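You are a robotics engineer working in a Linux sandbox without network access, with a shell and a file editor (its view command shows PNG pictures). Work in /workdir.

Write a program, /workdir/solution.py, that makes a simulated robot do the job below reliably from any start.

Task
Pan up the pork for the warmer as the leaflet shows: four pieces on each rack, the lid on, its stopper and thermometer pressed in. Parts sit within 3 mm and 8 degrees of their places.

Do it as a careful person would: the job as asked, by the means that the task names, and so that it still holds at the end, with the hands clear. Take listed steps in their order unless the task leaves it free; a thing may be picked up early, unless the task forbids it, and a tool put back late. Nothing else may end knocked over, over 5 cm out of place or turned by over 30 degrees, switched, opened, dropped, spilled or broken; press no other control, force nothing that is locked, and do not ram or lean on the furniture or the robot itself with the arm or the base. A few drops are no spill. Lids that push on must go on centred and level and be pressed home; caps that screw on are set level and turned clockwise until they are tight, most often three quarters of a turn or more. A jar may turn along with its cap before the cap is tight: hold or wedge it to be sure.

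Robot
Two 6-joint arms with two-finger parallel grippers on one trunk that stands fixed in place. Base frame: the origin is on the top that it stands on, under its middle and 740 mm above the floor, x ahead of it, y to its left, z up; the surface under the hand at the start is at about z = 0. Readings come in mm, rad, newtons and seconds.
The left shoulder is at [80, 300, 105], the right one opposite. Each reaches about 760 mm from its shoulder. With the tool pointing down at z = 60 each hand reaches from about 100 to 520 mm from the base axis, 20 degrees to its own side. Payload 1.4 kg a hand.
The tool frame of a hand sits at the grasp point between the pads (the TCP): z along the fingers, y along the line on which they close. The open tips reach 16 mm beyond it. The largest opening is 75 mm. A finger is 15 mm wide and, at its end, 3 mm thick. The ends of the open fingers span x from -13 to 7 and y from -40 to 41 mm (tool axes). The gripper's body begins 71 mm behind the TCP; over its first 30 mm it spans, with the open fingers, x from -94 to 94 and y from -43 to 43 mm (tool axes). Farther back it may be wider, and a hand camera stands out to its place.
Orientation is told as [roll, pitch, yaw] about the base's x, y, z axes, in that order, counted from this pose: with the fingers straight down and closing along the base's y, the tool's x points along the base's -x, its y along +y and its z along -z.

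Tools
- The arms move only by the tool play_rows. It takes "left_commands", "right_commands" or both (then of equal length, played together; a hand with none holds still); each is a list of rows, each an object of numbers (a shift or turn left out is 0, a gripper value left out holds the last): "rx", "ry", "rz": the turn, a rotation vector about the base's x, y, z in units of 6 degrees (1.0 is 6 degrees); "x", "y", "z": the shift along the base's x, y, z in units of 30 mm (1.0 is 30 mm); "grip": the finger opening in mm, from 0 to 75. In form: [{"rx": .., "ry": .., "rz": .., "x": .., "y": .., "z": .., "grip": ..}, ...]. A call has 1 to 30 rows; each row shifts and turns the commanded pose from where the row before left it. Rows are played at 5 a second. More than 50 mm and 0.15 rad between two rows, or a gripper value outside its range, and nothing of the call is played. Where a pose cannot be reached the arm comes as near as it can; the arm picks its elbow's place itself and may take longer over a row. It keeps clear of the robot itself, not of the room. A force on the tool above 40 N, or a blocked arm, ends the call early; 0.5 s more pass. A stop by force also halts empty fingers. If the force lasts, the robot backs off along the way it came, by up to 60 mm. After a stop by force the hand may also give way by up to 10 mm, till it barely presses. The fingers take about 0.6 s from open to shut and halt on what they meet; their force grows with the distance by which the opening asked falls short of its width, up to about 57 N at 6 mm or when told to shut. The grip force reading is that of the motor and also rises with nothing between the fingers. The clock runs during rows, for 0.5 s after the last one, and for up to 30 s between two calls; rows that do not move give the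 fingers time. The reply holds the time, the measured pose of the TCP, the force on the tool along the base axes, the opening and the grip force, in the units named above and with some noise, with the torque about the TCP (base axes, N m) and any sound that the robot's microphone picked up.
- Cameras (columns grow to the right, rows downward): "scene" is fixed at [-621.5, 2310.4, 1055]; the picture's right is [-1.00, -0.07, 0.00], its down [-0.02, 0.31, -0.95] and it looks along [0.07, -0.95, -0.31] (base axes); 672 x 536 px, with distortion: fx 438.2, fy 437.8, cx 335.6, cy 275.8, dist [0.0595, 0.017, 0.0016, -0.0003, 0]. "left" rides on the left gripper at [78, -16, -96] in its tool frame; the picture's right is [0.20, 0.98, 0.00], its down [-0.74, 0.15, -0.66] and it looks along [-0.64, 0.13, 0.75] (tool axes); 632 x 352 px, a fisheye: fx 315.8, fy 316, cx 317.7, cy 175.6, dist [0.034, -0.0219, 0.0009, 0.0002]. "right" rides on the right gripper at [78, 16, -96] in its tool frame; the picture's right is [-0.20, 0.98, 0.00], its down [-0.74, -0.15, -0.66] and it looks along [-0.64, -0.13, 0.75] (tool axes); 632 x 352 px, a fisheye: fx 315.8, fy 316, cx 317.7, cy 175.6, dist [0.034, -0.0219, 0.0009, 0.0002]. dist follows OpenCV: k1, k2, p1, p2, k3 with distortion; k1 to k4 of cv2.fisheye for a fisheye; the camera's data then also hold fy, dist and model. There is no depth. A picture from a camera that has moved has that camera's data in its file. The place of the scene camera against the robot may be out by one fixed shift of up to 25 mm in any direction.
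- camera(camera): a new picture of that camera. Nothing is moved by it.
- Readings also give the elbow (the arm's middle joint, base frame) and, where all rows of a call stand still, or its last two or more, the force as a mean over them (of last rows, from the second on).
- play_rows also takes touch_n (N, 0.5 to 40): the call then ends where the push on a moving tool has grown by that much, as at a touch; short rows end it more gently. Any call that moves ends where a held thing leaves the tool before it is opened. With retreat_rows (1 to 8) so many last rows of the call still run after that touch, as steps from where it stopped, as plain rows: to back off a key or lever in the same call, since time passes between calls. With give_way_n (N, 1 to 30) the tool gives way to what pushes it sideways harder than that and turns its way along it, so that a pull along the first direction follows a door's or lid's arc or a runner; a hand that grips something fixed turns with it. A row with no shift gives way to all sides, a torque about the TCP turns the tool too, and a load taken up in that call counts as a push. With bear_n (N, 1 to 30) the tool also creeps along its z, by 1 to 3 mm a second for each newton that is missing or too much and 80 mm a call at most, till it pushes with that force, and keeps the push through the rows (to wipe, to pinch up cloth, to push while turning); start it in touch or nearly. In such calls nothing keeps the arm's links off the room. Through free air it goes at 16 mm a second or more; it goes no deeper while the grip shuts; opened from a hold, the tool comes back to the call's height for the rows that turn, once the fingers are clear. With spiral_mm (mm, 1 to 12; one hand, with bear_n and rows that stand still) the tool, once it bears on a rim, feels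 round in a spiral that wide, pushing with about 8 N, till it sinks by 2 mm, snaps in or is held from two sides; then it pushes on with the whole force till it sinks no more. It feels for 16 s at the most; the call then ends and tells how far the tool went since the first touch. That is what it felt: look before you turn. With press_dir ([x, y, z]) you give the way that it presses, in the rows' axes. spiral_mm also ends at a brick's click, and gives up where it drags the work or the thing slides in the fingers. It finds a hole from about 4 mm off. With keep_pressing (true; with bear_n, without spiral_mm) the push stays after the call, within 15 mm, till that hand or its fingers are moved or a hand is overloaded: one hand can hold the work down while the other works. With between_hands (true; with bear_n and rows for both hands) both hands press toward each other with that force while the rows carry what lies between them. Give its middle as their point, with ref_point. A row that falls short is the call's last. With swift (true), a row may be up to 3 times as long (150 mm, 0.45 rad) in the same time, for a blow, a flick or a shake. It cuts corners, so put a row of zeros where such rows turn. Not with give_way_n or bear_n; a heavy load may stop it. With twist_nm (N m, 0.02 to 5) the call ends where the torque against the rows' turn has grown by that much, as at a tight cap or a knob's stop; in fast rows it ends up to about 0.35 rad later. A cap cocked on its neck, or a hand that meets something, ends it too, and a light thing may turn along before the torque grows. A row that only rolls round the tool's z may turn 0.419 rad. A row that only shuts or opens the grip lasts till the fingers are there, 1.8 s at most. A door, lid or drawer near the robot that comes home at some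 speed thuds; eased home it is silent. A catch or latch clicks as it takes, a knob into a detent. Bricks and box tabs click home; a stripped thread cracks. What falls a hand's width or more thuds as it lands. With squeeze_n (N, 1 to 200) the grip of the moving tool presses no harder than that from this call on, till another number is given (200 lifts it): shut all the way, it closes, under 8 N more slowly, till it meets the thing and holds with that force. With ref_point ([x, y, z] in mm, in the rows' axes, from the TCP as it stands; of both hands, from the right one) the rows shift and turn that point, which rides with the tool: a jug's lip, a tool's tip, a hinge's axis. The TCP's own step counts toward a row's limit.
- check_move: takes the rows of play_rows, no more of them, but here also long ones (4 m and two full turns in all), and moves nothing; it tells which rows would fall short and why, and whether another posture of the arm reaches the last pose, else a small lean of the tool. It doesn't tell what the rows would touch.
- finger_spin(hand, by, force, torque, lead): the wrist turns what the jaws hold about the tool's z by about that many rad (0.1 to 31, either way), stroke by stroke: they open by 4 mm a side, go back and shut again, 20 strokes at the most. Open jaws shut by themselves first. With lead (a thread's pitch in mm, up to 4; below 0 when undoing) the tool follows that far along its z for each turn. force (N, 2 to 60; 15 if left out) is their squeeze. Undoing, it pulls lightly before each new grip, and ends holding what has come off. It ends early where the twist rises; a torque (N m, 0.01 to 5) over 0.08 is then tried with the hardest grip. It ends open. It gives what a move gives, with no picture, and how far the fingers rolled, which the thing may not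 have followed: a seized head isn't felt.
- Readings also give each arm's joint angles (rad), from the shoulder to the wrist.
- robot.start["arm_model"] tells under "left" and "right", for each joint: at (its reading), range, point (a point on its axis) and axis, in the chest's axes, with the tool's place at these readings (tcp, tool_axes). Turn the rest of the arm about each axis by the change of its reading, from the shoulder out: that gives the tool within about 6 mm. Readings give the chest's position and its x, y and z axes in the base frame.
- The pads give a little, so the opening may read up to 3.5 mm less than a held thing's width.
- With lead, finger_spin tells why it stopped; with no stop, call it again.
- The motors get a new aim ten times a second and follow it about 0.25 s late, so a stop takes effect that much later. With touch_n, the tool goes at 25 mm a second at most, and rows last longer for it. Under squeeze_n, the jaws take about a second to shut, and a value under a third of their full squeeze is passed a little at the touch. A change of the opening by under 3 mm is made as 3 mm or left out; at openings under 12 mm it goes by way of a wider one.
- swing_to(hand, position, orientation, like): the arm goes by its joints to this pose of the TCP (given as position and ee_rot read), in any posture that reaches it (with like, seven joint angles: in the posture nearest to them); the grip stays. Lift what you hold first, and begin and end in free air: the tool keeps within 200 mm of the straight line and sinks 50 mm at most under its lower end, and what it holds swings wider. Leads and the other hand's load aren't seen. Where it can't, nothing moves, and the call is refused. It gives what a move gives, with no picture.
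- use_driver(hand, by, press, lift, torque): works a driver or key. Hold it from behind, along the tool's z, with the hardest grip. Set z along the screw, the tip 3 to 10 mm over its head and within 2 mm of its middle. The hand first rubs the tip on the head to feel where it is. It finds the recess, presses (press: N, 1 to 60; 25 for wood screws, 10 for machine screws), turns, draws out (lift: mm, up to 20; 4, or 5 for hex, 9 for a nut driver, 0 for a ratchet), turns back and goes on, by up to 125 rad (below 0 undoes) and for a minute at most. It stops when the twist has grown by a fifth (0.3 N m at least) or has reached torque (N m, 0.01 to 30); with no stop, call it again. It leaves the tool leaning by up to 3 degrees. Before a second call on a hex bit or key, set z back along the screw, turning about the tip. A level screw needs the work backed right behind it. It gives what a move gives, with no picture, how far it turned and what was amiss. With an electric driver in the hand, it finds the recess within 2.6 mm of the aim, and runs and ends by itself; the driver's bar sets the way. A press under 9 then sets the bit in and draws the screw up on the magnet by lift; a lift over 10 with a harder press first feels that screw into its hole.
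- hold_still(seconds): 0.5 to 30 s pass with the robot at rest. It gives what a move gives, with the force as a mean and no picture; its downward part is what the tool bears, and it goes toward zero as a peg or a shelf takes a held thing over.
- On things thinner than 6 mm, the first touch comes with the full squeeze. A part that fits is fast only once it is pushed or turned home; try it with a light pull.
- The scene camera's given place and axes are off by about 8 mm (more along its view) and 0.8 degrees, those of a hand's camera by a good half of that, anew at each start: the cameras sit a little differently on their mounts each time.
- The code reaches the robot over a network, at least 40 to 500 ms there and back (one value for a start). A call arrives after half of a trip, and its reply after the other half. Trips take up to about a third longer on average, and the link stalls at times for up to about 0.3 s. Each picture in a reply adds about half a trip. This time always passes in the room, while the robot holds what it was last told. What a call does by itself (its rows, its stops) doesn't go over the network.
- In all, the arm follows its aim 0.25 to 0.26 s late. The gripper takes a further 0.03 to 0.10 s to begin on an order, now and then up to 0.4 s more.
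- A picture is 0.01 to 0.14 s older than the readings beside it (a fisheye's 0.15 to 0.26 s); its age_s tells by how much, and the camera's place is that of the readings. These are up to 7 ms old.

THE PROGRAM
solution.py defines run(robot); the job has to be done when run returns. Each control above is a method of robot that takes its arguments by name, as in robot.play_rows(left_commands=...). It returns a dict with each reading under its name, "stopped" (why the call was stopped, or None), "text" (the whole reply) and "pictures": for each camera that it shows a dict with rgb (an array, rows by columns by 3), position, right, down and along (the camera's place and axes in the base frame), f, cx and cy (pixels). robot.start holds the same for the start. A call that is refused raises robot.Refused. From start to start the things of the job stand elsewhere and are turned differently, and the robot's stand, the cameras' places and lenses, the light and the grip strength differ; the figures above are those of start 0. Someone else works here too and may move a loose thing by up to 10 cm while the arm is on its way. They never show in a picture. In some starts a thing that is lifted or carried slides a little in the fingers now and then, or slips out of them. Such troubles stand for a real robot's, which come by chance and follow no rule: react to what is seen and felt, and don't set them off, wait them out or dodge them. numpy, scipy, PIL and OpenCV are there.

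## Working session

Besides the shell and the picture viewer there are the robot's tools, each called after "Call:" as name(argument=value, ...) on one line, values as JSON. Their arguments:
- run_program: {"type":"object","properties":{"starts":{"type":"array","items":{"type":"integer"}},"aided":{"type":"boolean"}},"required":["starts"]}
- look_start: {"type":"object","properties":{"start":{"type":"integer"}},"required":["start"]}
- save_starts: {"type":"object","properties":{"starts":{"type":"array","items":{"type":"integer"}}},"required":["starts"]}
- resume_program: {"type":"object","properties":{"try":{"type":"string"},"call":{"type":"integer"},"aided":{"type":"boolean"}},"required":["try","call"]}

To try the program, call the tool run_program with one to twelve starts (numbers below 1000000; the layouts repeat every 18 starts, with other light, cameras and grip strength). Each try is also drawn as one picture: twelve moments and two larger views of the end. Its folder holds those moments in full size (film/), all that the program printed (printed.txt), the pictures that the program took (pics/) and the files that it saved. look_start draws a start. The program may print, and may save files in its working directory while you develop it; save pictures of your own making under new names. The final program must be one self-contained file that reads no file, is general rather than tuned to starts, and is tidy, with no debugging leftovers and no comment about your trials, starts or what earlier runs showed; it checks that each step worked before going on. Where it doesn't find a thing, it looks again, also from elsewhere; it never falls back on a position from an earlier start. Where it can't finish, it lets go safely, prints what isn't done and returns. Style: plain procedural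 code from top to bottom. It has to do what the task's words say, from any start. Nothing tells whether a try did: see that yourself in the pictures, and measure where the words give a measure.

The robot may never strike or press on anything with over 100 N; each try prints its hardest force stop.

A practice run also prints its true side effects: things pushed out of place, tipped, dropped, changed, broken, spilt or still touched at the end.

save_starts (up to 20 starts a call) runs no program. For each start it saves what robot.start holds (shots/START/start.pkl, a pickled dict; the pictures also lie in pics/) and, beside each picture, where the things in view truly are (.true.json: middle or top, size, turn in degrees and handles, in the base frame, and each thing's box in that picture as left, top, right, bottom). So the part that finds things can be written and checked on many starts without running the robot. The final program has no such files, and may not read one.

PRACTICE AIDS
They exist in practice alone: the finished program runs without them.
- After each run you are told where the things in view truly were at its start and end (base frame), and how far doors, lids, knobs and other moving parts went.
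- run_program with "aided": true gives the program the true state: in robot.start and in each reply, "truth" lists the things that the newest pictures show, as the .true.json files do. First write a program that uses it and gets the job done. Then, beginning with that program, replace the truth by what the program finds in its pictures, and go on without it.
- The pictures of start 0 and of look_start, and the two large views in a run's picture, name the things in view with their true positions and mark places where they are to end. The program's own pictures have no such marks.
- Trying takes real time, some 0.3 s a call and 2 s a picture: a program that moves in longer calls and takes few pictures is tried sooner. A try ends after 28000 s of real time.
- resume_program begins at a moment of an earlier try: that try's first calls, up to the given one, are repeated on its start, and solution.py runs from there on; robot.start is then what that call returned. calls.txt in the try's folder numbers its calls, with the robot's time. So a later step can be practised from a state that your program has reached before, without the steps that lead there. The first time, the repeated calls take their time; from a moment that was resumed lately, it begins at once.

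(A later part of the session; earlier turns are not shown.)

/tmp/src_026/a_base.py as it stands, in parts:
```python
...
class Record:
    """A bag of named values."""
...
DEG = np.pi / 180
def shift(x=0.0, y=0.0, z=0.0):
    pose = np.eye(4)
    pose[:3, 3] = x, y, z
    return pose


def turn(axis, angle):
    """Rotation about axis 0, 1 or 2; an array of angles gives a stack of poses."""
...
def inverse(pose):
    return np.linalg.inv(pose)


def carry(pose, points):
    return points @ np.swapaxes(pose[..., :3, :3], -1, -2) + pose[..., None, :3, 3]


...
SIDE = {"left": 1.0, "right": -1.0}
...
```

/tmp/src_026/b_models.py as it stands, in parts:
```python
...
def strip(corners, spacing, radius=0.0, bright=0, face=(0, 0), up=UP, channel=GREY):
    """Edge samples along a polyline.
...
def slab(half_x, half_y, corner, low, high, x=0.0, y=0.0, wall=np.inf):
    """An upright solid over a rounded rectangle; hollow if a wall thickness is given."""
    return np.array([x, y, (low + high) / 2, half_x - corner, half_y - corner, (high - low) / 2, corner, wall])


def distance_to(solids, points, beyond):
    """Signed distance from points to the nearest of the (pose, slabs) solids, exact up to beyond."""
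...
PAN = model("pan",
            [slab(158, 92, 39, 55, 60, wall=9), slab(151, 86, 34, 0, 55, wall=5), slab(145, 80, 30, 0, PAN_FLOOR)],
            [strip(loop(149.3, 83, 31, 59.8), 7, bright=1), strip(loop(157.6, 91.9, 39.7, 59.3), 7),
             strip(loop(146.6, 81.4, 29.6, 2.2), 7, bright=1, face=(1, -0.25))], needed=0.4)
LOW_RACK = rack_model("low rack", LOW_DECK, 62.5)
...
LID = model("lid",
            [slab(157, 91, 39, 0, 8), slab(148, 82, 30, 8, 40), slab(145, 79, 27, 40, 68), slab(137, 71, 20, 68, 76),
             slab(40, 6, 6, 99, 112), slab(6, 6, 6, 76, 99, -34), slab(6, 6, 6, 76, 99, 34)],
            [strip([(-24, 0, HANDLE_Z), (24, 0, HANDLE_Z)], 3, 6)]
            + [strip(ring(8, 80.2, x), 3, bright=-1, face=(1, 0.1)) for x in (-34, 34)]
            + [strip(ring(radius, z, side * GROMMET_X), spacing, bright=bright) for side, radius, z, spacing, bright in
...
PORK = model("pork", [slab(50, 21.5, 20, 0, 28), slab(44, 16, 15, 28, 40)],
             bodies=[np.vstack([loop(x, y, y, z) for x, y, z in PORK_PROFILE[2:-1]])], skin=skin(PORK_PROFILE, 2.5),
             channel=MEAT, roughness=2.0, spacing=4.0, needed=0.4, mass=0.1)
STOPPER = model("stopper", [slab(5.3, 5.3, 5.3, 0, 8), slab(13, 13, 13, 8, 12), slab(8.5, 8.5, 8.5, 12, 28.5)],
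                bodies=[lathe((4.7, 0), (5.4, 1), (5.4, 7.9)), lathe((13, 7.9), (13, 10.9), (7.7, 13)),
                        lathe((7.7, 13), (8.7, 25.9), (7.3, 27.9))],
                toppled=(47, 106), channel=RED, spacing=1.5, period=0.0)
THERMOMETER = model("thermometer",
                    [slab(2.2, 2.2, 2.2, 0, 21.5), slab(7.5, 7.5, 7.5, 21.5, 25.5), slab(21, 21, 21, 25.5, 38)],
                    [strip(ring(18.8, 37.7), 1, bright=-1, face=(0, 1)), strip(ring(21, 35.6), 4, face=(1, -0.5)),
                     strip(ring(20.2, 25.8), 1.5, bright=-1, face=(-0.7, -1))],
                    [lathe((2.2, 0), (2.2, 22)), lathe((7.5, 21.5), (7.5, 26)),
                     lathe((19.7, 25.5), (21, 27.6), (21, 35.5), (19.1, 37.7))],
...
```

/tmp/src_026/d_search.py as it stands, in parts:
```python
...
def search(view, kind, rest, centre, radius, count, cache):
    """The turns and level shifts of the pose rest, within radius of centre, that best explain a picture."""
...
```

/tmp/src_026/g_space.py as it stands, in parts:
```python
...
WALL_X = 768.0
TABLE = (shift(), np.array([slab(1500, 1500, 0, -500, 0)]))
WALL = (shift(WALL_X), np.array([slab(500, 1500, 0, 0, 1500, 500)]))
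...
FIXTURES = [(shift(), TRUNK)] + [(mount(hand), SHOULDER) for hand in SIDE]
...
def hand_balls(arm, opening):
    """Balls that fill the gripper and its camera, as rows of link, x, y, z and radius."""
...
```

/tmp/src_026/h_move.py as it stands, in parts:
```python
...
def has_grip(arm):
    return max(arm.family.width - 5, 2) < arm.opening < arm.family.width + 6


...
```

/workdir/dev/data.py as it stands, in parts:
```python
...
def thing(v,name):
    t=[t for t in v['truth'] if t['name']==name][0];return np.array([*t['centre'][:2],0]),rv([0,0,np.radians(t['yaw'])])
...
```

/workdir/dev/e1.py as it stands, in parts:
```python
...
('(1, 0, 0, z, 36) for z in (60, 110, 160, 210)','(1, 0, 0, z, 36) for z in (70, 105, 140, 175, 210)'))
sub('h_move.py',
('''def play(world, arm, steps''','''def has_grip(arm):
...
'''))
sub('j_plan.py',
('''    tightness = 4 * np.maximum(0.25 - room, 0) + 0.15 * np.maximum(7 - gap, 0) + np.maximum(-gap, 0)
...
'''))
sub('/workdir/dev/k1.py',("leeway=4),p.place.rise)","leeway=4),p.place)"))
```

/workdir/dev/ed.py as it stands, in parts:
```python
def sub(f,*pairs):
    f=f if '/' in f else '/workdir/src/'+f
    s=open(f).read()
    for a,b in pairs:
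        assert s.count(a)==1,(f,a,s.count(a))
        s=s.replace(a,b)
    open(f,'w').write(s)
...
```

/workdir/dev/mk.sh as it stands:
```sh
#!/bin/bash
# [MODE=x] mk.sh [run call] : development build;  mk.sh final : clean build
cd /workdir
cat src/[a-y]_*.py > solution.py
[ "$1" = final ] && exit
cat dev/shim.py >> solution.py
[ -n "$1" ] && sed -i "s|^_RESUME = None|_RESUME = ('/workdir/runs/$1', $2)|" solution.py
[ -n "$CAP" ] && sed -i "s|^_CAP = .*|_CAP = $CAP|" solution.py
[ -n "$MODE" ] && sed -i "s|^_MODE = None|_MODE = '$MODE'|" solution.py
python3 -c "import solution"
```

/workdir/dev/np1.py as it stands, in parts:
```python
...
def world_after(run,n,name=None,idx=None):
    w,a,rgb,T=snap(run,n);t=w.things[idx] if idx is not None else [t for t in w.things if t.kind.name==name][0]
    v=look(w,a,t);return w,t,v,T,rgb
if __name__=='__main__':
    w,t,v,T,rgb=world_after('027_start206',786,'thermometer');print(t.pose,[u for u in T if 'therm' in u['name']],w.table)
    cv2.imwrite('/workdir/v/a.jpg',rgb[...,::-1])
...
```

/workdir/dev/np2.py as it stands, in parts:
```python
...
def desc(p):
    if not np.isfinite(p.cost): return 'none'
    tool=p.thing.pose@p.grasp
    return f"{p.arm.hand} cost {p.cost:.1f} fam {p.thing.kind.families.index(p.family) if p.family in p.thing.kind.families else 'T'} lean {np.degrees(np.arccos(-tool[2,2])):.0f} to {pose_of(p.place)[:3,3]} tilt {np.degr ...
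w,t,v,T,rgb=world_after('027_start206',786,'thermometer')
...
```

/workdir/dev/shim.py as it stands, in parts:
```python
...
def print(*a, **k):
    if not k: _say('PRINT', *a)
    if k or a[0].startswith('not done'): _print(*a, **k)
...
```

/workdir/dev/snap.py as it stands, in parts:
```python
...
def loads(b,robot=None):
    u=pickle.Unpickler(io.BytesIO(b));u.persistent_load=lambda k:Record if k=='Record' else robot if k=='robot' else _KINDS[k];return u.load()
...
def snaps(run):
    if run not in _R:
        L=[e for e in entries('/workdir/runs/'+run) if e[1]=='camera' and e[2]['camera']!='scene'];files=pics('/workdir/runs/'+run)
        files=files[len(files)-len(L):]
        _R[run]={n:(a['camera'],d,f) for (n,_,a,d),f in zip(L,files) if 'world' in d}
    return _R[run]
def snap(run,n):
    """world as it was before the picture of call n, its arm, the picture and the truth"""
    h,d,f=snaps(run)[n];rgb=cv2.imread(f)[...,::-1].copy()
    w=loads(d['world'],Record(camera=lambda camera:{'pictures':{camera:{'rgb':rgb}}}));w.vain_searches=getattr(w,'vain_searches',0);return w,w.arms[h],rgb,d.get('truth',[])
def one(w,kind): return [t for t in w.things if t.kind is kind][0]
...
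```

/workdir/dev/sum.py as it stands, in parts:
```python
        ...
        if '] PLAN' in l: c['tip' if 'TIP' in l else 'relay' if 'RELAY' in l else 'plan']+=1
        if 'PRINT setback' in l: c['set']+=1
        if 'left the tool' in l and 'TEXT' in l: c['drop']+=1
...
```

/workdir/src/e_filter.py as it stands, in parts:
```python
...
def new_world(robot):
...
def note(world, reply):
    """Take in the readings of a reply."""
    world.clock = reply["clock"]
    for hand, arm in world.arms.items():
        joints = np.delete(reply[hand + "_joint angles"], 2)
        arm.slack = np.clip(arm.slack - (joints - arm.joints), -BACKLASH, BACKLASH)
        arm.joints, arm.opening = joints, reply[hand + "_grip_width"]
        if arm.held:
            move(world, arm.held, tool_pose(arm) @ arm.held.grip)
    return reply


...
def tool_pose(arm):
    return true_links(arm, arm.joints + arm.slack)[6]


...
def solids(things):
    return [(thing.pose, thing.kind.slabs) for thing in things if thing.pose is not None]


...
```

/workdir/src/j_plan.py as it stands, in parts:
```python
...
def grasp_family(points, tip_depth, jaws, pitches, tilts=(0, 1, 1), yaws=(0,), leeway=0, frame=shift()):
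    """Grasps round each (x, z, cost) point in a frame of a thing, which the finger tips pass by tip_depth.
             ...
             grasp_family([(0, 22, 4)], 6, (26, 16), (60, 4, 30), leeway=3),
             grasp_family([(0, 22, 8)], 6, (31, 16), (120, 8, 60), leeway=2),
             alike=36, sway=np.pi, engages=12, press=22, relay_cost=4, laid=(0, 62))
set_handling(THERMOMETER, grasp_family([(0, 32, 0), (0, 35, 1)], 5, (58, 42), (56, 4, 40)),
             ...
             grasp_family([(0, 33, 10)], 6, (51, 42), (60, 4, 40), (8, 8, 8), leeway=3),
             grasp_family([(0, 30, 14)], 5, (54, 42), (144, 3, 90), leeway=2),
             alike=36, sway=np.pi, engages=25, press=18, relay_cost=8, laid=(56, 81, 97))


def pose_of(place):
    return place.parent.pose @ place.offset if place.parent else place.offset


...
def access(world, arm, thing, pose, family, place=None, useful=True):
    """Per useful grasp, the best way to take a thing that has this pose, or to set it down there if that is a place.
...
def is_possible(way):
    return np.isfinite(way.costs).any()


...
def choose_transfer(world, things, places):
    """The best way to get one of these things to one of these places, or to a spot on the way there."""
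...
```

View /workdir/v/a.jpg

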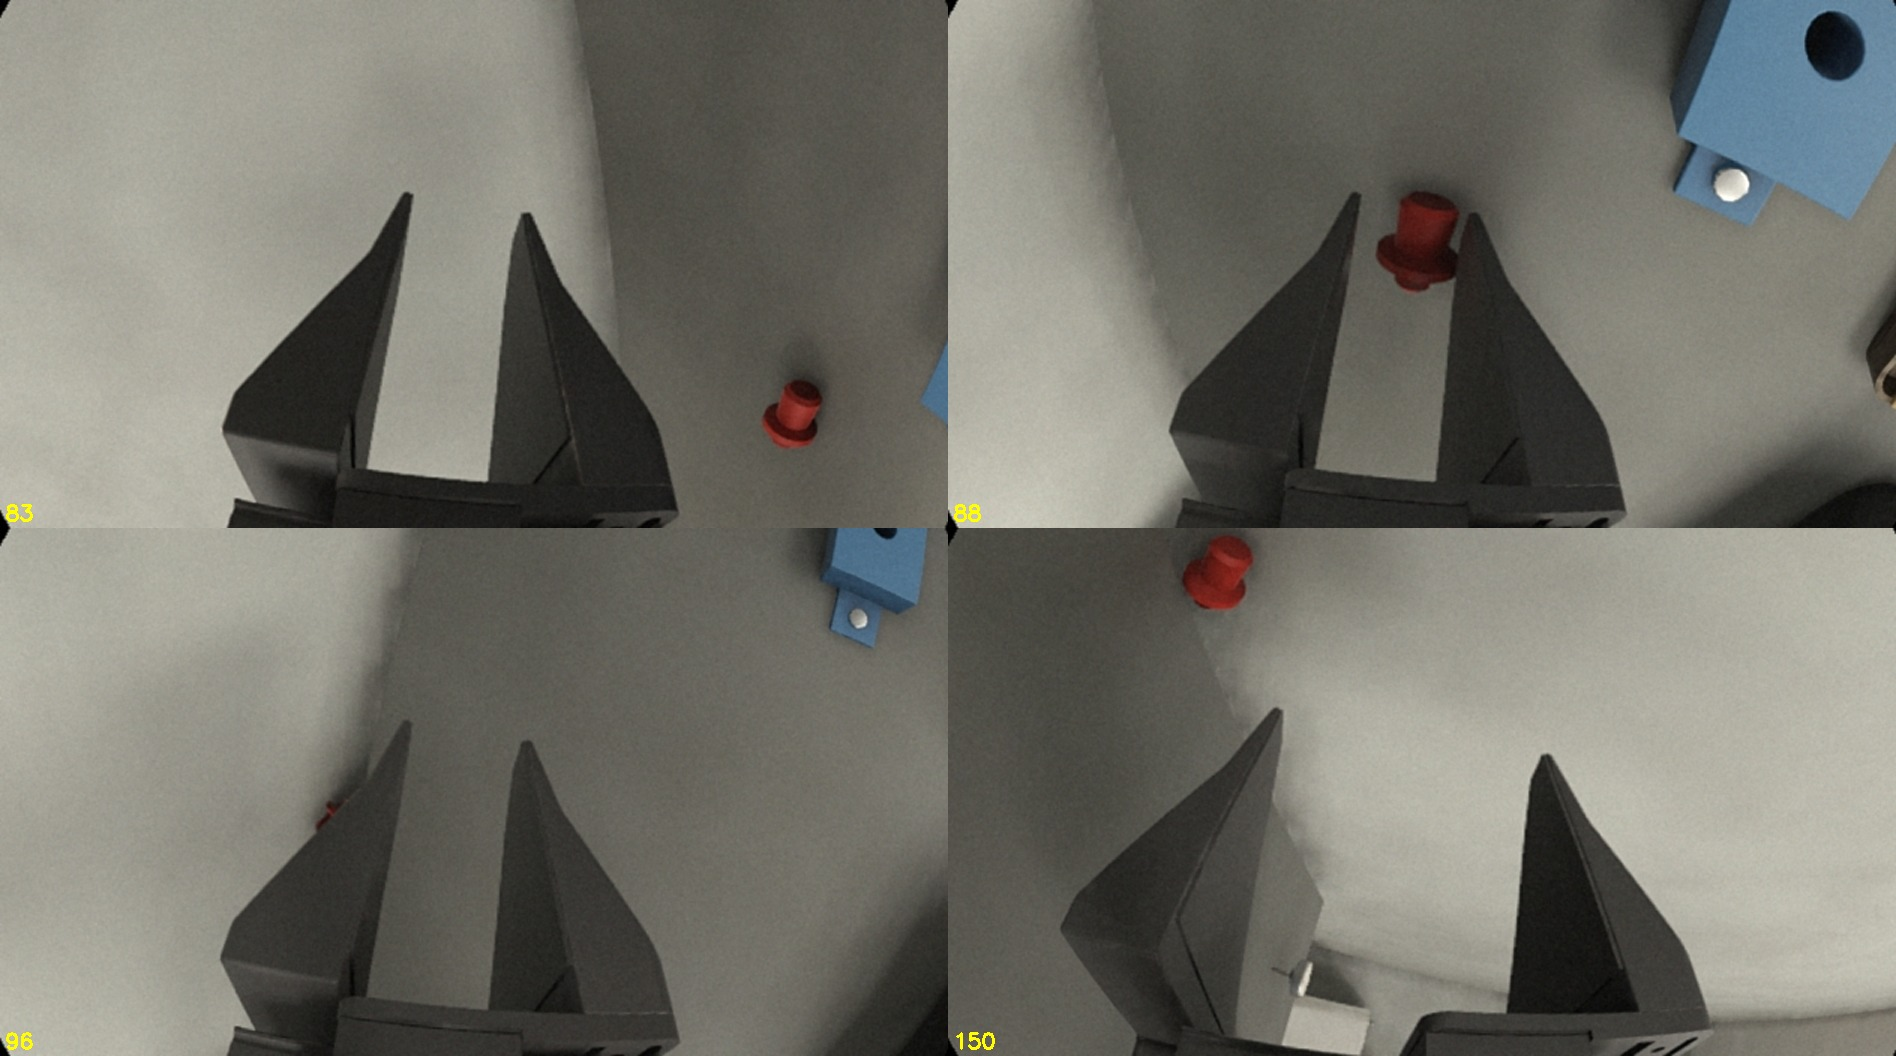

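```bash
cd /workdir; cat > dev/sg.py <<'EOF'
from snap import *
import re,glob
np.set_printoptions(precision=1,suppress=True,linewidth=220)
for f in sorted(glob.glob('/workdir/runs/02[0-9]*/dev.txt')):
    L=open(f).read().split('\n');plan=None;run=f.split('/')[-2]
    for i,l in enumerate(L):
        if ' PLAN ' in l: plan=l
        m=re.search(r'\[(\d+) .*grip \(0, (\d+)\) ([\d.]+)',l)
        if m and plan and 'stopper' in plan:
            t=re.search(r'true (\d+)',plan);rest=[]
            for k in L[i+1:i+60]:
                if ' PLAN ' in k: break
                if 'PRINT setback' in k or 'DROP' in k: rest.append(k.split(']')[1].strip()[:70])
            if (t and int(t[1])>20) or float(m[3])>17.5 or float(m[3])<14:
                try:
                    S=snaps(run);n=max(k for k in S if k<int(m[1]));w=loads(S[n][1]['world']);a=w.arms[S[n][0]];s=one(w,STOPPER)
                    g=inverse(tool_pose(a))@s.pose;ax=g[:3,2]
                    info='axis in tool %s pitch %.0f'%(ax,np.degrees(np.arctan2(ax[0],-ax[2])))
                except Exception as e: info=str(e)
                print(run,plan[plan.index('cost'):][:34],'w',m[3],info,rest[:1])
            plan=None
arm=new_world(Record(start=dict(clock=0,**{h+k:v for h in SIDE for k,v in (('_joint angles',np.zeros(7)),('_grip_width',75))}))).arms['left']
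for kind in (PORK,LOW_RACK,LID,STOPPER,THERMOMETER):
  for j,fam in enumerate(kind.families):
    out=[]
    for op in (fam.opening,fam.width):
        b=hand_balls(arm,op);out.append((distance_to([(shift(),kind.slabs)],carry(fam.poses,b[:,1:4]),20)-b[:,4]).min(1))
    ok=out[0]>-3*fam.leeway
    print(kind.name,j,len(ok),ok.sum(),'closed gap pct',np.percentile(out[1][ok],[0,10,50,100]))
    if kind is STOPPER:
        ax=inverse(fam.poses)[:,:3,2]
        print('   ',' '.join('%.0f:%.1f'%(np.degrees(np.arctan2(a[0],-a[2])),g) for a,g,o in zip(ax,out[1],ok) if o))
EOF
OMP_NUM_THREADS=1 python3 dev/sg.py
```

```text
024_start71 cost 8.0 lean 42 tilt -10 true 90  w 15.8 axis in tool [ 0.8 -0.  -0.6] pitch 52 []
024_start71 cost 1.9 lean 18 tilt -0 true 47 c w 15.5 axis in tool [-0.5  0.  -0.9] pitch -28 []
024_start72 cost 2.2 lean 37 tilt 1 true 0 cpu w 22.9 axis in tool [-0.6 -0.  -0.8] pitch -36 ['PRINT setback: the fingers closed to 23 mm on the stopper']
024_start78 cost 6.7 lean 36 tilt -1 true 0 cp w 23.0 axis in tool [-0.6  0.  -0.8] pitch -36 ['PRINT setback: the fingers closed to 23 mm on the stopper']
027_start205 cost 10.8 lean 33 tilt 1 true 105  w 15.1 axis in tool [ 1.  -0.  -0.3] pitch 72 []
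027_start205 cost 2.7 lean 26 tilt -8 true 47 c w 15.3 axis in tool [ 0.5 -0.  -0.9] pitch 28 []
028_start209 cost 10.8 lean 9 tilt 9 true 105 c w 15.0 axis in tool [-1.   0.   0.2] pitch -104 []
028_start209 cost 10.1 lean 46 tilt -0 true 105 w 15.0 axis in tool [ 0.9 -0.  -0.5] pitch 59 []
028_start209 cost 1.8 lean 35 tilt -16 true 47  w 15.0 axis in tool [-0.3  0.  -0.9] pitch -20 []
028_start213 cost 12.8 lean 27 tilt 27 true 105 w 15.2 axis in tool [-1.   0.   0.2] pitch -104 []
028_start213 cost 1.6 lean 32 tilt 0 true 47 cp w 15.2 axis in tool [-0.3 -0.  -0.9] pitch -20 []
028_start218 cost 12.5 lean 35 tilt 22 true 45  w 16.2 axis in tool [ 0.2  0.  -1. ] pitch 12 []
028_start219 cost 11.4 lean 44 tilt 10 true 105 w 15.2 axis in tool [ 0.9  0.  -0.5] pitch 60 []
028_start219 cost 3.2 lean 52 tilt 52 true 47 c w 15.4 axis in tool [-0.3 -0.  -1. ] pitch -16 []
028_start220 cost 15.7 lean 21 tilt -21 true 10 w 21.0 axis in tool [1.  0.  0.2] pitch 104 ['PRINT setback: the left arm was stopped: stopped in row 6 (left hand):']
pork 0 33 33 closed gap pct [-2.4 -2.4 -2.4 -0.5]
pork 1 385 165 closed gap pct [-2.4 -2.4 -2.4 -0.5]
pork 2 70 70 closed gap pct [-9.1 -8.5 -6.2 -0.5]
low rack 0 25 25 closed gap pct [-0. -0. -0. -0.]
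low rack 1 171 171 closed gap pct [-1.  -0.9 -0.9 -0. ]
lid 0 450 374 closed gap pct [-3.  -2.8 -2.1  0. ]
lid 1 392 342 closed gap pct [-3.8 -2.9 -2.2 -0.4]
stopper 0 29 29 closed gap pct [-0.5 -0.5 -0.5 -0.4]
    -56:-0.5 -52:-0.5 -48:-0.4 -44:-0.4 -40:-0.4 -36:-0.4 -32:-0.4 -28:-0.5 -24:-0.5 -20:-0.5 -16:-0.5 -12:-0.5 -8:-0.5 -4:-0.5 -0:-0.5 4:-0.5 8:-0.5 12:-0.5 16:-0.5 20:-0.5 24:-0.5 28:-0.5 32:-0.5 36:-0.5 40:-0.5 44:-0.4 48:-0.4 52:-0.4 56:-0.5
stopper 1 31 31 closed gap pct [-0.5 -0.5 -0.5 -0.4]
    -60:-0.5 -56:-0.5 -52:-0.5 -48:-0.5 -44:-0.4 -40:-0.4 -36:-0.4 -32:-0.4 -28:-0.4 -24:-0.4 -20:-0.5 -16:-0.5 -12:-0.5 -8:-0.5 -4:-0.5 -0:-0.5 4:-0.5 8:-0.5 12:-0.5 16:-0.5 20:-0.5 24:-0.5 28:-0.5 32:-0.4 36:-0.4 40:-0.4 44:-0.4 48:-0.4 52:-0.4 56:-0.5 60:-0.5
stopper 2 31 31 closed gap pct [-3.3 -2.6 -0.5 -0.3]
    -120:-1.7 -112:-0.5 -104:-0.5 -96:-0.4 -88:-0.3 -80:-0.4 -72:-0.5 -64:-0.5 -56:-0.5 -48:-0.5 -40:-0.4 -32:-0.4 -24:-0.4 -16:-0.5 -8:-0.5 -0:-0.5 8:-0.5 16:-0.5 24:-0.5 32:-0.4 40:-0.4 48:-0.4 56:-0.5 64:-0.5 72:-0.5 80:-1.3 88:-2.3 96:-3.3 104:-2.8 112:-2.6 120:-3.0
thermometer 0 58 58 closed gap pct [0.  0.  0.  0.1]
thermometer 1 145 145 closed gap pct [-1.  -0.9 -0.5  0. ]
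thermometer 2 10 8 closed gap pct [-3.1 -3.1 -2.3 -1.5]
thermometer 3 93 93 closed gap pct [-0.8 -0.7 -0.4  0.1]
thermometer 4 97 97 closed gap pct [0.  0.  0.  0.1]
```

```bash
cd /workdir; grep -n "WALL" src/*.py; cat > dev/sg2.py <<'EOF'
from snap import *
import re,glob,collections
np.set_printoptions(precision=1,suppress=True,linewidth=220)
W=collections.defaultdict(list)
for f in sorted(glob.glob('/workdir/runs/02[3-9]*/dev.txt')):
    plan=None
    for l in open(f):
        m=re.search(r'PLAN \w+ (.*?) \d+ \[',l)
        if m: plan=m[1]
        m=re.search(r'grip \(0, (\d+)\) ([\d.]+)',l)
        if m and plan: W[plan].append(float(m[2]));plan=None
for k,v in W.items(): v=np.sort(v);print(k,len(v),v[:6],np.median(v),v[-8:])
arm=new_world(Record(start=dict(clock=0,**{h+k:v for h in SIDE for k,v in (('_joint angles',np.zeros(7)),('_grip_width',75))}))).arms['left']
for z in (24,25,26,27,28):
    fam=grasp_family([(0, z, 8)], 6, (31, 16), (120, 8, 60), leeway=2)
    b=hand_balls(arm,16);g=(distance_to([(shift(),STOPPER.slabs[1:2])],carry(fam.poses,b[:,1:4]),20)-b[:,4]).min(1)
    ax=inverse(fam.poses)[:,:3,2]
    print(z,' '.join('%.0f:%.1f'%(np.degrees(np.arctan2(a[0],-a[2])),g) for a,g in zip(ax,g) if abs(np.arctan2(a[0],-a[2]))>1.1))
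EOF
OMP_NUM_THREADS=1 python3 dev/sg2.py
```

```text
src/g_space.py:3:WALL_X = 768.0
src/g_space.py:5:WALL = (shift(WALL_X), np.array([slab(500, 1500, 0, 0, 1500, 500)]))
src/g_space.py:45:    return [TABLE, WALL] + FIXTURES + solids(thing for thing in world.things if thing is not skip) + world.unexplored
src/i_look.py:21:    world.table = np.array([(0, sides.min()), (WALL_X - 20, sides.max())])
thermometer 64 [10.8 10.9 11.  39.8 39.8 39.9] 40.3 [40.5 40.5 40.6 40.6 40.6 40.6 40.6 40.7]
low rack 49 [3.3 3.3 3.3 3.3 3.4 3.4] 3.5 [3.6 3.7 3.7 3.7 3.7 3.7 3.7 3.7]
pork 673 [37.4 37.4 37.4 37.4 37.4 37.6] 41.1 [44.  44.  44.1 44.1 44.2 44.4 44.4 44.4]
tall rack 43 [3.4 3.4 3.5 3.5 3.5 3.5] 3.6 [3.7 3.7 3.7 3.7 3.7 3.7 3.7 3.7]
lid 53 [11.4 11.4 11.5 11.5 11.5 11.5] 11.5 [11.7 11.7 11.8 11.8 11.8 11.8 11.8 11.8]
stopper 76 [15.  15.  15.  15.1 15.1 15.1] 15.4 [15.7 15.8 15.8 16.1 16.2 21.  22.9 23. ]
24 -120:-0.2 -112:1.3 -104:3.0 -96:3.0 -88:3.0 -80:3.0 -72:3.0 -64:3.0 64:2.9 72:1.1 80:-0.6 88:-2.2 96:-3.2 104:-3.9 112:-4.3 120:-4.1
25 -120:0.7 -112:2.2 -104:3.0 -96:3.0 -88:3.0 -80:3.0 -72:3.0 -64:3.0 64:3.0 72:2.0 80:0.2 88:-1.2 96:-2.2 104:-2.9 112:-3.4 120:-3.7
26 -120:1.7 -112:3.0 -104:3.0 -96:3.0 -88:3.0 -80:3.0 -72:3.0 -64:3.0 64:3.0 72:2.9 80:1.2 88:-0.2 96:-1.2 104:-2.1 112:-2.6 120:-3.7
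27 -120:2.7 -112:3.0 -104:3.0 -96:3.0 -88:3.0 -80:3.0 -72:3.0 -64:3.0 64:3.0 72:3.0 80:2.1 88:0.8 96:-0.5 104:-2.2 112:-2.6 120:-3.4
28 -120:3.0 -112:3.0 -104:3.0 -96:3.0 -88:3.0 -80:3.0 -72:3.0 -64:3.0 64:3.0 72:3.0 80:3.0 88:1.2 96:-0.5 104:-2.2 112:-3.6 120:-3.0
```

```bash
cd /workdir; cat > dev/sg3.py <<'EOF'
from snap import *
np.set_printoptions(precision=1,suppress=True,linewidth=220)
w,a,rgb,T=snap('028_start220',85);s=one(w,STOPPER);print(s.pose)
w.things=[t for t in w.things if t.kind in (PAN,LID,STOPPER)]
F={'k72':grasp_family([(0, 22, 8)], 6, (31, 16), (72, 8, 60), leeway=2),
 'good':grasp_family([(0, 0, 9)], 4, (31, 16), (20, 8, 60), leeway=2,frame=shift(z=22)@turn(1,100*DEG)),
 'bad':grasp_family([(0, 0, 9)], 4, (31, 16), (20, 8, 60), leeway=2,frame=shift(z=22)@turn(1,-100*DEG)),
 'fl':grasp_family([(0, 0, 12)], 7, (40, 25), (40, 8, 60), yaws=[0,180],leeway=2,frame=shift(z=10)@turn(1,110*DEG))}
for k,f in F.items():
    ax=inverse(f.poses)[:,:3,2];print(k,np.degrees(np.arctan2(ax[:,0],-ax[:,2])).round())
for x,y in ((450,0),(550,0),(603,96),(650,0),(650,-150),(700,-100),(740,-250)):
    out=[]
    for yaw in range(0,360,30):
        pose=shift(x,y)@turn(2,yaw*DEG)@STOPPER.rests[2]
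        out.append(''.join(k[0] if any(is_possible(access(w,arm,s,pose,f)) for arm in w.arms.values()) else '.' for k,f in F.items()))
    print(x,y,' '.join(out),flush=True)
EOF
OMP_NUM_THREADS=1 python3 dev/sg3.py
```

```text
[[  1.   -0.    0.  602.5]
 [  0.   -0.3  -1.   96.4]
 [  0.    1.   -0.3  16.7]
 [  0.    0.    0.    1. ]]
k72 [-72. -64. -56. -48. -40. -32. -24. -16.  -8.  -0.   8.  16.  24.  32.  40.  48.  56.  64.  72.]
good [ 80.  88.  96. 104. 112. 120.]
bad [-120. -112. -104.  -96.  -88.  -80.]
fl [  70.   78.   86.   94.  102.  110.  118.  126.  134.  142.  150. -150. -142. -134. -126. -118. -110. -102.  -94.  -86.  -78.  -70.]
450 0 kgbf kgbf .gbf ..bf .gbf kgbf kgbf .gbf kgbf kg.f kgbf kgbf
550 0 kgbf .gbf .gbf ...f .g.f .gbf kgbf kgbf kgbf kg.f kgbf kgbf
603 96 .g.f ...f ...f ...f ...f .gbf kgbf kg.f kg.f kg.f kg.f kgbf
650 0 ..bf .... .... ...f ...f ...f .... .... k..f k..f k... k..f
650 -150 .gbf .g.f ...f ...f ...f ...f .g.f .gbf kg.f kg.f kg.f kg.f
700 -100 .... .... .... ...f ...f ...f .... .... ...f k... k... k..f
740 -250 .... .... .... .... .... .... .... .... k... k... k... ....
```

```bash
cd /workdir; cat > /tmp/e4.py <<'EOF'
import sys; sys.path.insert(0,'/workdir/dev')
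from ed import *
sub('j_plan.py',('''             grasp_family([(0, 22, 8)], 6, (31, 16), (120, 8, 60), leeway=2),
             alike=36, sway=np.pi, engages=12, press=22, relay_cost=4, laid=(0, 62))''',
'''             grasp_family([(0, 22, 8)], 6, (31, 16), (72, 8, 60), leeway=2),
             grasp_family([(0, 0, 12)], 7, (40, 26), (40, 8, 60), yaws=[0, 180], leeway=2,
                          frame=shift(z=9.5) @ turn(1, 110 * DEG)),
             alike=36, sway=np.pi, engages=12, press=22, relay_cost=4, laid=(0, 62, 104))'''),
('''             grasp_family([(0, 30, 14)], 5, (54, 42), (144, 3, 90), leeway=2),
''','''             grasp_family([(0, 30, 14)], 5, (54, 42), (144, 3, 90), leeway=2),
             grasp_family([(0, 0, 20)], 5, (24, 4.4), (24, 3, 60), yaws=[0, 180], leeway=2,
                          frame=shift(z=7) @ turn(1, 126 * DEG)),
'''))
sub('h_move.py',("arm.family.width + 6","arm.family.width + 4"))
sub('g_space.py',("WALL = (shift(WALL_X), np.array([slab(500, 1500, 0, 0, 1500, 500)]))","WALL = np.array([slab(500, 1500, 0, 0, 1500, 500)])"),
('''    return [TABLE, WALL] + FIXTURES + solids(thing for thing in world.things if thing is not skip) + world.unexplored
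''','''    """All that is solid but one thing; the wall lies beyond the farthest thing that rests on the table."""
    wall = shift(max([WALL_X] + [pose[0, 3] + 15 for pose, _ in solids(world.things) if pose[2, 3] < 40])), WALL
    return [TABLE, wall] + FIXTURES + solids(thing for thing in world.things if thing is not skip) + world.unexplored
'''))
EOF
python3 /tmp/e4.py; cat > dev/np4.py <<'EOF'
from np1 import *
def desc(p):
    if not np.isfinite(p.cost): return 'none'
    tool=p.thing.pose@p.grasp
    return f"{p.arm.hand} cost {p.cost:.1f} fam {p.thing.kind.families.index(p.family) if p.family in p.thing.kind.families else 'T'} lean {np.degrees(np.arccos(-tool[2,2])):.0f} to {pose_of(p.place)[:3,3]} tilt {np.degrees(np.arccos(pose_of(p.place)[2,2])):.0f}"
def tryit(w,t,places,most=6):
    for k in range(most):
        w.vain_searches=k;t0=time.time();p=choose_transfer(w,[t],places)
        if np.isfinite(p.cost): break
    w.vain_searches=0
    return f'{k} {desc(p)} {time.time()-t0:.0f}s'
if __name__=='__main__':
  for run,n,name,step in (('028_start220',85,'stopper',-2),('028_start220',150,'stopper',-2),('028_start219',185,'thermometer',-1),('027_start206',786,'thermometer',-1)):
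    w,t,v,T,rgb=world_after(run,n,name);print(run,t.pose[:3,3],t.pose[:3,2],tryit(w,t,w.steps[step]),flush=True)
EOF
OMP_NUM_THREADS=1 python3 dev/np4.py
```

```text
028_start220 [603.4  95.6  16.6] [ 0.  -1.  -0.3] 1 left cost 14.1 fam 3 lean 23 to [505.  289.6   7.8] tilt 62 9s
028_start220 [783.  227.4   4.5] [0.2 0.8 0.6] 5 none 0s
028_start219 [747.1 -92.6  38.6] [ 0. -0. -1.] 0 right cost 20.4 fam 5 lean 57 to [145.4 -79.6  25.2] tilt 97 4s
027_start206 [652.6 -71.6  37.8] [ 0. -0. -1.] 0 right cost 19.0 fam 5 lean 51 to [144.4  37.8  25.2] tilt 97 7s
```

```bash
cd /workdir; CAP=1500 dev/mk.sh 028_start220 83
```

```text
(no output)
```

Call:
resume_program(try="028_start220", call=83, aided=true)

```text
start 220: the program ran to its end; ended at 385 s after 100 calls; force stops 0; side effects: none; picture: runs/029_start220/film.png
truly, at the start (base frame, mm): small roaster pan middle [318.0, 266.0, 30.0], turned -92.0 degrees; low pan rack middle [205.0, 690.0, 21.0], turned -110.0 degrees; tall pan rack middle [432.0, 593.0, 47.0], turned -82.0 degrees; pork piece middle [256.0, 10.0, 38.0], turned 9.0 degrees; pork piece middle [264.0, -65.0, 38.0], turned 2.0 degrees; pork piece middle [253.0, -211.0, 38.0], turned -179.0 degrees; pork piece middle [391.0, 25.0, 38.0], turned 3.0 degrees; pork piece middle [399.0, -51.0, 38.0], turned 10.0 degrees; pork piece middle [419.0, -156.0, 38.0], turned 151.0 degrees; pork piece middle [385.0, -306.0, 20.0], turned -8.0 degrees; domed pan lid middle [534.0, 250.0, 57.0], turned -93.0 degrees; vent stopper middle [612.0, 28.0, 15.0], turned -97.0 degrees; pan thermometer middle [660.0, -154.0, 19.0], turned -102.0 degrees; cooling grate middle [335.0, -96.0, 9.0], turned -84.0 degrees; leaflet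 middle [661.0, 640.0, 133.0], turned -90.0 degrees
truly, at the end (base frame, mm): small roaster pan middle [318.0, 266.0, 30.0], turned -92.0 degrees; low pan rack middle [205.0, 690.0, 21.0], turned -110.0 degrees; tall pan rack middle [432.0, 593.0, 47.0], turned -82.0 degrees; pork piece middle [256.0, 10.0, 38.0], turned 9.0 degrees; pork piece middle [264.0, -65.0, 38.0], turned 2.0 degrees; pork piece middle [158.0, -42.0, 20.0], turned -90.0 degrees; pork piece middle [253.0, -211.0, 38.0], turned -179.0 degrees; pork piece middle [391.0, 25.0, 38.0], turned 3.0 degrees; pork piece middle [399.0, -51.0, 38.0], turned 10.0 degrees; pork piece middle [419.0, -156.0, 38.0], turned 151.0 degrees; pork piece middle [385.0, -306.0, 20.0], turned -8.0 degrees; domed pan lid middle [318.0, 265.0, 112.0], turned -92.0 degrees; vent stopper middle [321.0, 339.0, 140.0], turned -56.0 degrees; pan thermometer middle [316.0, 192.0, 131.0], turned -4.0 degrees
```

```bash
cd /workdir; grep -E "PLAN|PLACED|PRINT|TEXT|FOLLOW|INSPECT|CLEARING|DROP|END|grip|held" runs/029_start220/dev.txt | cut -c1-200 | head -30;  CAP=1500 dev/mk.sh 028_start219 185
```

```text
[4 207s] INSPECT stopper 15 no truth => err [1.4 1.3 0.7] yaw 0.0 tilt 107/105
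[4 207s] CLEARING stopper 0
[4 207s] PLAN left stopper 15 [603.  96.  17.] -> [ 92. 109.   8.] RELAY cost 12.4 lean 31 tilt -27 true 105 cpu 19
[11 230s]   grip (0, 200) 23.0 54.5
[15 240s]   held True [1.4 0.  2.3] [0.  2.9 0.3] err [-2.9 -2.6  2.2] yaw -0.0 tilt 59/60
[18 243s]   held True [0.  0.1 0. ] [-0.   0.2 -0.1] err [-2.5 -2.3  2.3] yaw -0.0 tilt 62/62
[21 247s]   grip (40,) 40.0 0.0
[24 250s]   FOLLOW stopper 15 False [0. 0. 0.] err [-6.  -8.1  1.5] yaw -0.0 tilt 62/47
[28 257s] INSPECT stopper 15 err [-6.  -8.1  1.5] yaw -0.0 tilt 62/47 => err [-4.3 -1.3  0.5] yaw -0.0 tilt 47/47
[28 257s] PLAN left stopper 15 [ 93. 108.   4.] -> [316. 342. 126.]  cost 1.5 lean 28 tilt 9 true 47 cpu 24
[35 273s]   grip (0, 200) 15.5 55.0
[40 288s]   held True [ 0.6 -0.   0.1] [ 0.   1.  -0.1] err [ 2.4 -1.4 -1.7] yaw -0.0 tilt 2/1
[42 290s]   held True [ 0.4  0.  -0.3] [-0.   0.5  0.1] err [ 1.9 -0.9 -1.4] yaw -0.0 tilt 2/1
[49 299s]   TEXT None | ['heard: snap'] [[0.9, -0.5, 17.7]]
[51 302s]   grip (31,) 31.2 0.1
[54 305s] PLACED stopper [0.4 0.  0.7] TRUE off [-0.6 -0.1] z [125.0, 154.0] yaw 36 tilt 0
[58 312s] INSPECT lid 4 err [-2.8 -0.2 -1. ] yaw -0.4 tilt 0/0 => err [-2.5 -0.5 -0.7] yaw -0.5 tilt 1/0 [3.3 0.3 0.6] TRUE off [-1. -0.] z [55.0, 168.0] yaw 0 tilt 0
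[60 315s] INSPECT stopper 15 err [ 1.5 -0.2  0.6] yaw -0.0 tilt 0/0 => err [ 1.4 -0.6  0.5] yaw -0.0 tilt 0/0 [0.7 0.1 0.8] TRUE off [-0.6 -0.2] z [125.0, 154.0] yaw 37 tilt 0
[65 326s] INSPECT thermometer 16 no truth => err [-1.7 -0.9  1.3] yaw -0.0 tilt 3/0
[65 326s] PLAN right thermometer 16 [ 651. -156.    1.] -> [308. 195. 112.]  cost 1.9 lean 43 tilt -0 true 0 cpu 33
[71 339s]   grip (0, 200) 40.0 54.8
[75 347s]   held True [ 0.9 -0.  -0.2] [ 0.   1.6 -0. ] err [ 5.2 -0.5  0.1] yaw -0.0 tilt 3/3
[78 350s]   held True [0.  0.1 0. ] [-0.1  0.1  0.1] err [ 3.7 -1.1 -0.9] yaw -0.0 tilt 1/1
[87 362s]   TEXT None | ['heard: snap'] [[-1.5, -1.8, 7.4]]
[89 364s]   grip (58,) 58.0 0.1
[92 368s] PLACED thermometer [0.8 0.2 0.7] TRUE off [-0.5  1.2] z [112.0, 151.0] yaw 89 tilt 0
[97 379s] INSPECT lid 4 err [-2.8  0.4 -0.7] yaw -0.5 tilt 0/0 => err [-3.   0.4 -0.8] yaw -0.3 tilt 0/0 [2.5 0.2 0.7] TRUE off [-1. -0.] z [55.0, 168.0] yaw 0 tilt 0
[99 381s] INSPECT thermometer 16 err [1.5 1.  1.1] yaw -0.0 tilt 1/0 => err [1.8 0.5 0.9] yaw -0.0 tilt 1/0 [0.2 0.8 1. ] TRUE off [-0.5  1. ] z [112.0, 151.0] yaw 88 tilt 0
[99 381s] PRINT lid on the pan: off by 3.0 mm and 1 degrees
[99 381s] PRINT stopper on the lid: off by 0.8 mm and 1 degrees
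```

Call:
resume_program(try="028_start219", call=185, aided=true)

```text
start 219: the program ran to its end; ended at 665 s after 112 calls; force stops 0; side effects: none; picture: runs/030_start219/film.png
truly, at the start (base frame, mm): small roaster pan middle [335.0, 254.0, 30.0], turned -91.0 degrees; low pan rack middle [180.0, 555.0, 21.0], turned -176.0 degrees; tall pan rack middle [432.0, 616.0, 47.0], turned -91.0 degrees; pork piece middle [304.0, -1.0, 38.0], turned -45.0 degrees; pork piece middle [255.0, -124.0, 38.0], turned 53.0 degrees; pork piece middle [268.0, -290.0, 20.0], turned 174.0 degrees; pork piece middle [274.0, -214.0, 38.0], turned -2.0 degrees; pork piece middle [409.0, -304.0, 20.0], turned -9.0 degrees; pork piece middle [184.0, 94.0, 20.0], turned 93.0 degrees; pork piece middle [410.0, -138.0, 38.0], turned 0.0 degrees; pork piece middle [534.0, -223.0, 20.0], turned 132.0 degrees; domed pan lid middle [549.0, 248.0, 57.0], turned -86.0 degrees; vent stopper middle [411.0, 36.0, 33.0], turned -29.0 degrees; pan thermometer middle [719.0, -25.0, 19.0], turned -122.0 degrees; cooling grate middle [342.0, -100.0, 9.0], turned -90.0 degrees; leaflet middle [663.0, 645.0, 133.0], turned -91.0 degrees
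truly, at the end (base frame, mm): small roaster pan middle [335.0, 254.0, 30.0], turned -91.0 degrees; low pan rack middle [180.0, 555.0, 21.0], turned -176.0 degrees; tall pan rack middle [432.0, 616.0, 47.0], turned -91.0 degrees; pork piece middle [304.0, -1.0, 38.0], turned -45.0 degrees; pork piece middle [255.0, -124.0, 38.0], turned 53.0 degrees; pork piece middle [268.0, -290.0, 20.0], turned 174.0 degrees; pork piece middle [274.0, -214.0, 38.0], turned -2.0 degrees; pork piece middle [409.0, -304.0, 20.0], turned -9.0 degrees; pork piece middle [184.0, 94.0, 20.0], turned 93.0 degrees; pork piece middle [410.0, -138.0, 38.0], turned 0.0 degrees; pork piece middle [534.0, -223.0, 20.0], turned 132.0 degrees; domed pan lid middle [337.0, 253.0, 112.0], turned -91.0 degrees; vent stopper middle [337.0, 326.0, 140.0], turned -6.0 degrees; pan thermometer middle [336.0, 179.0, 131.0], turned 131.0 degrees
```

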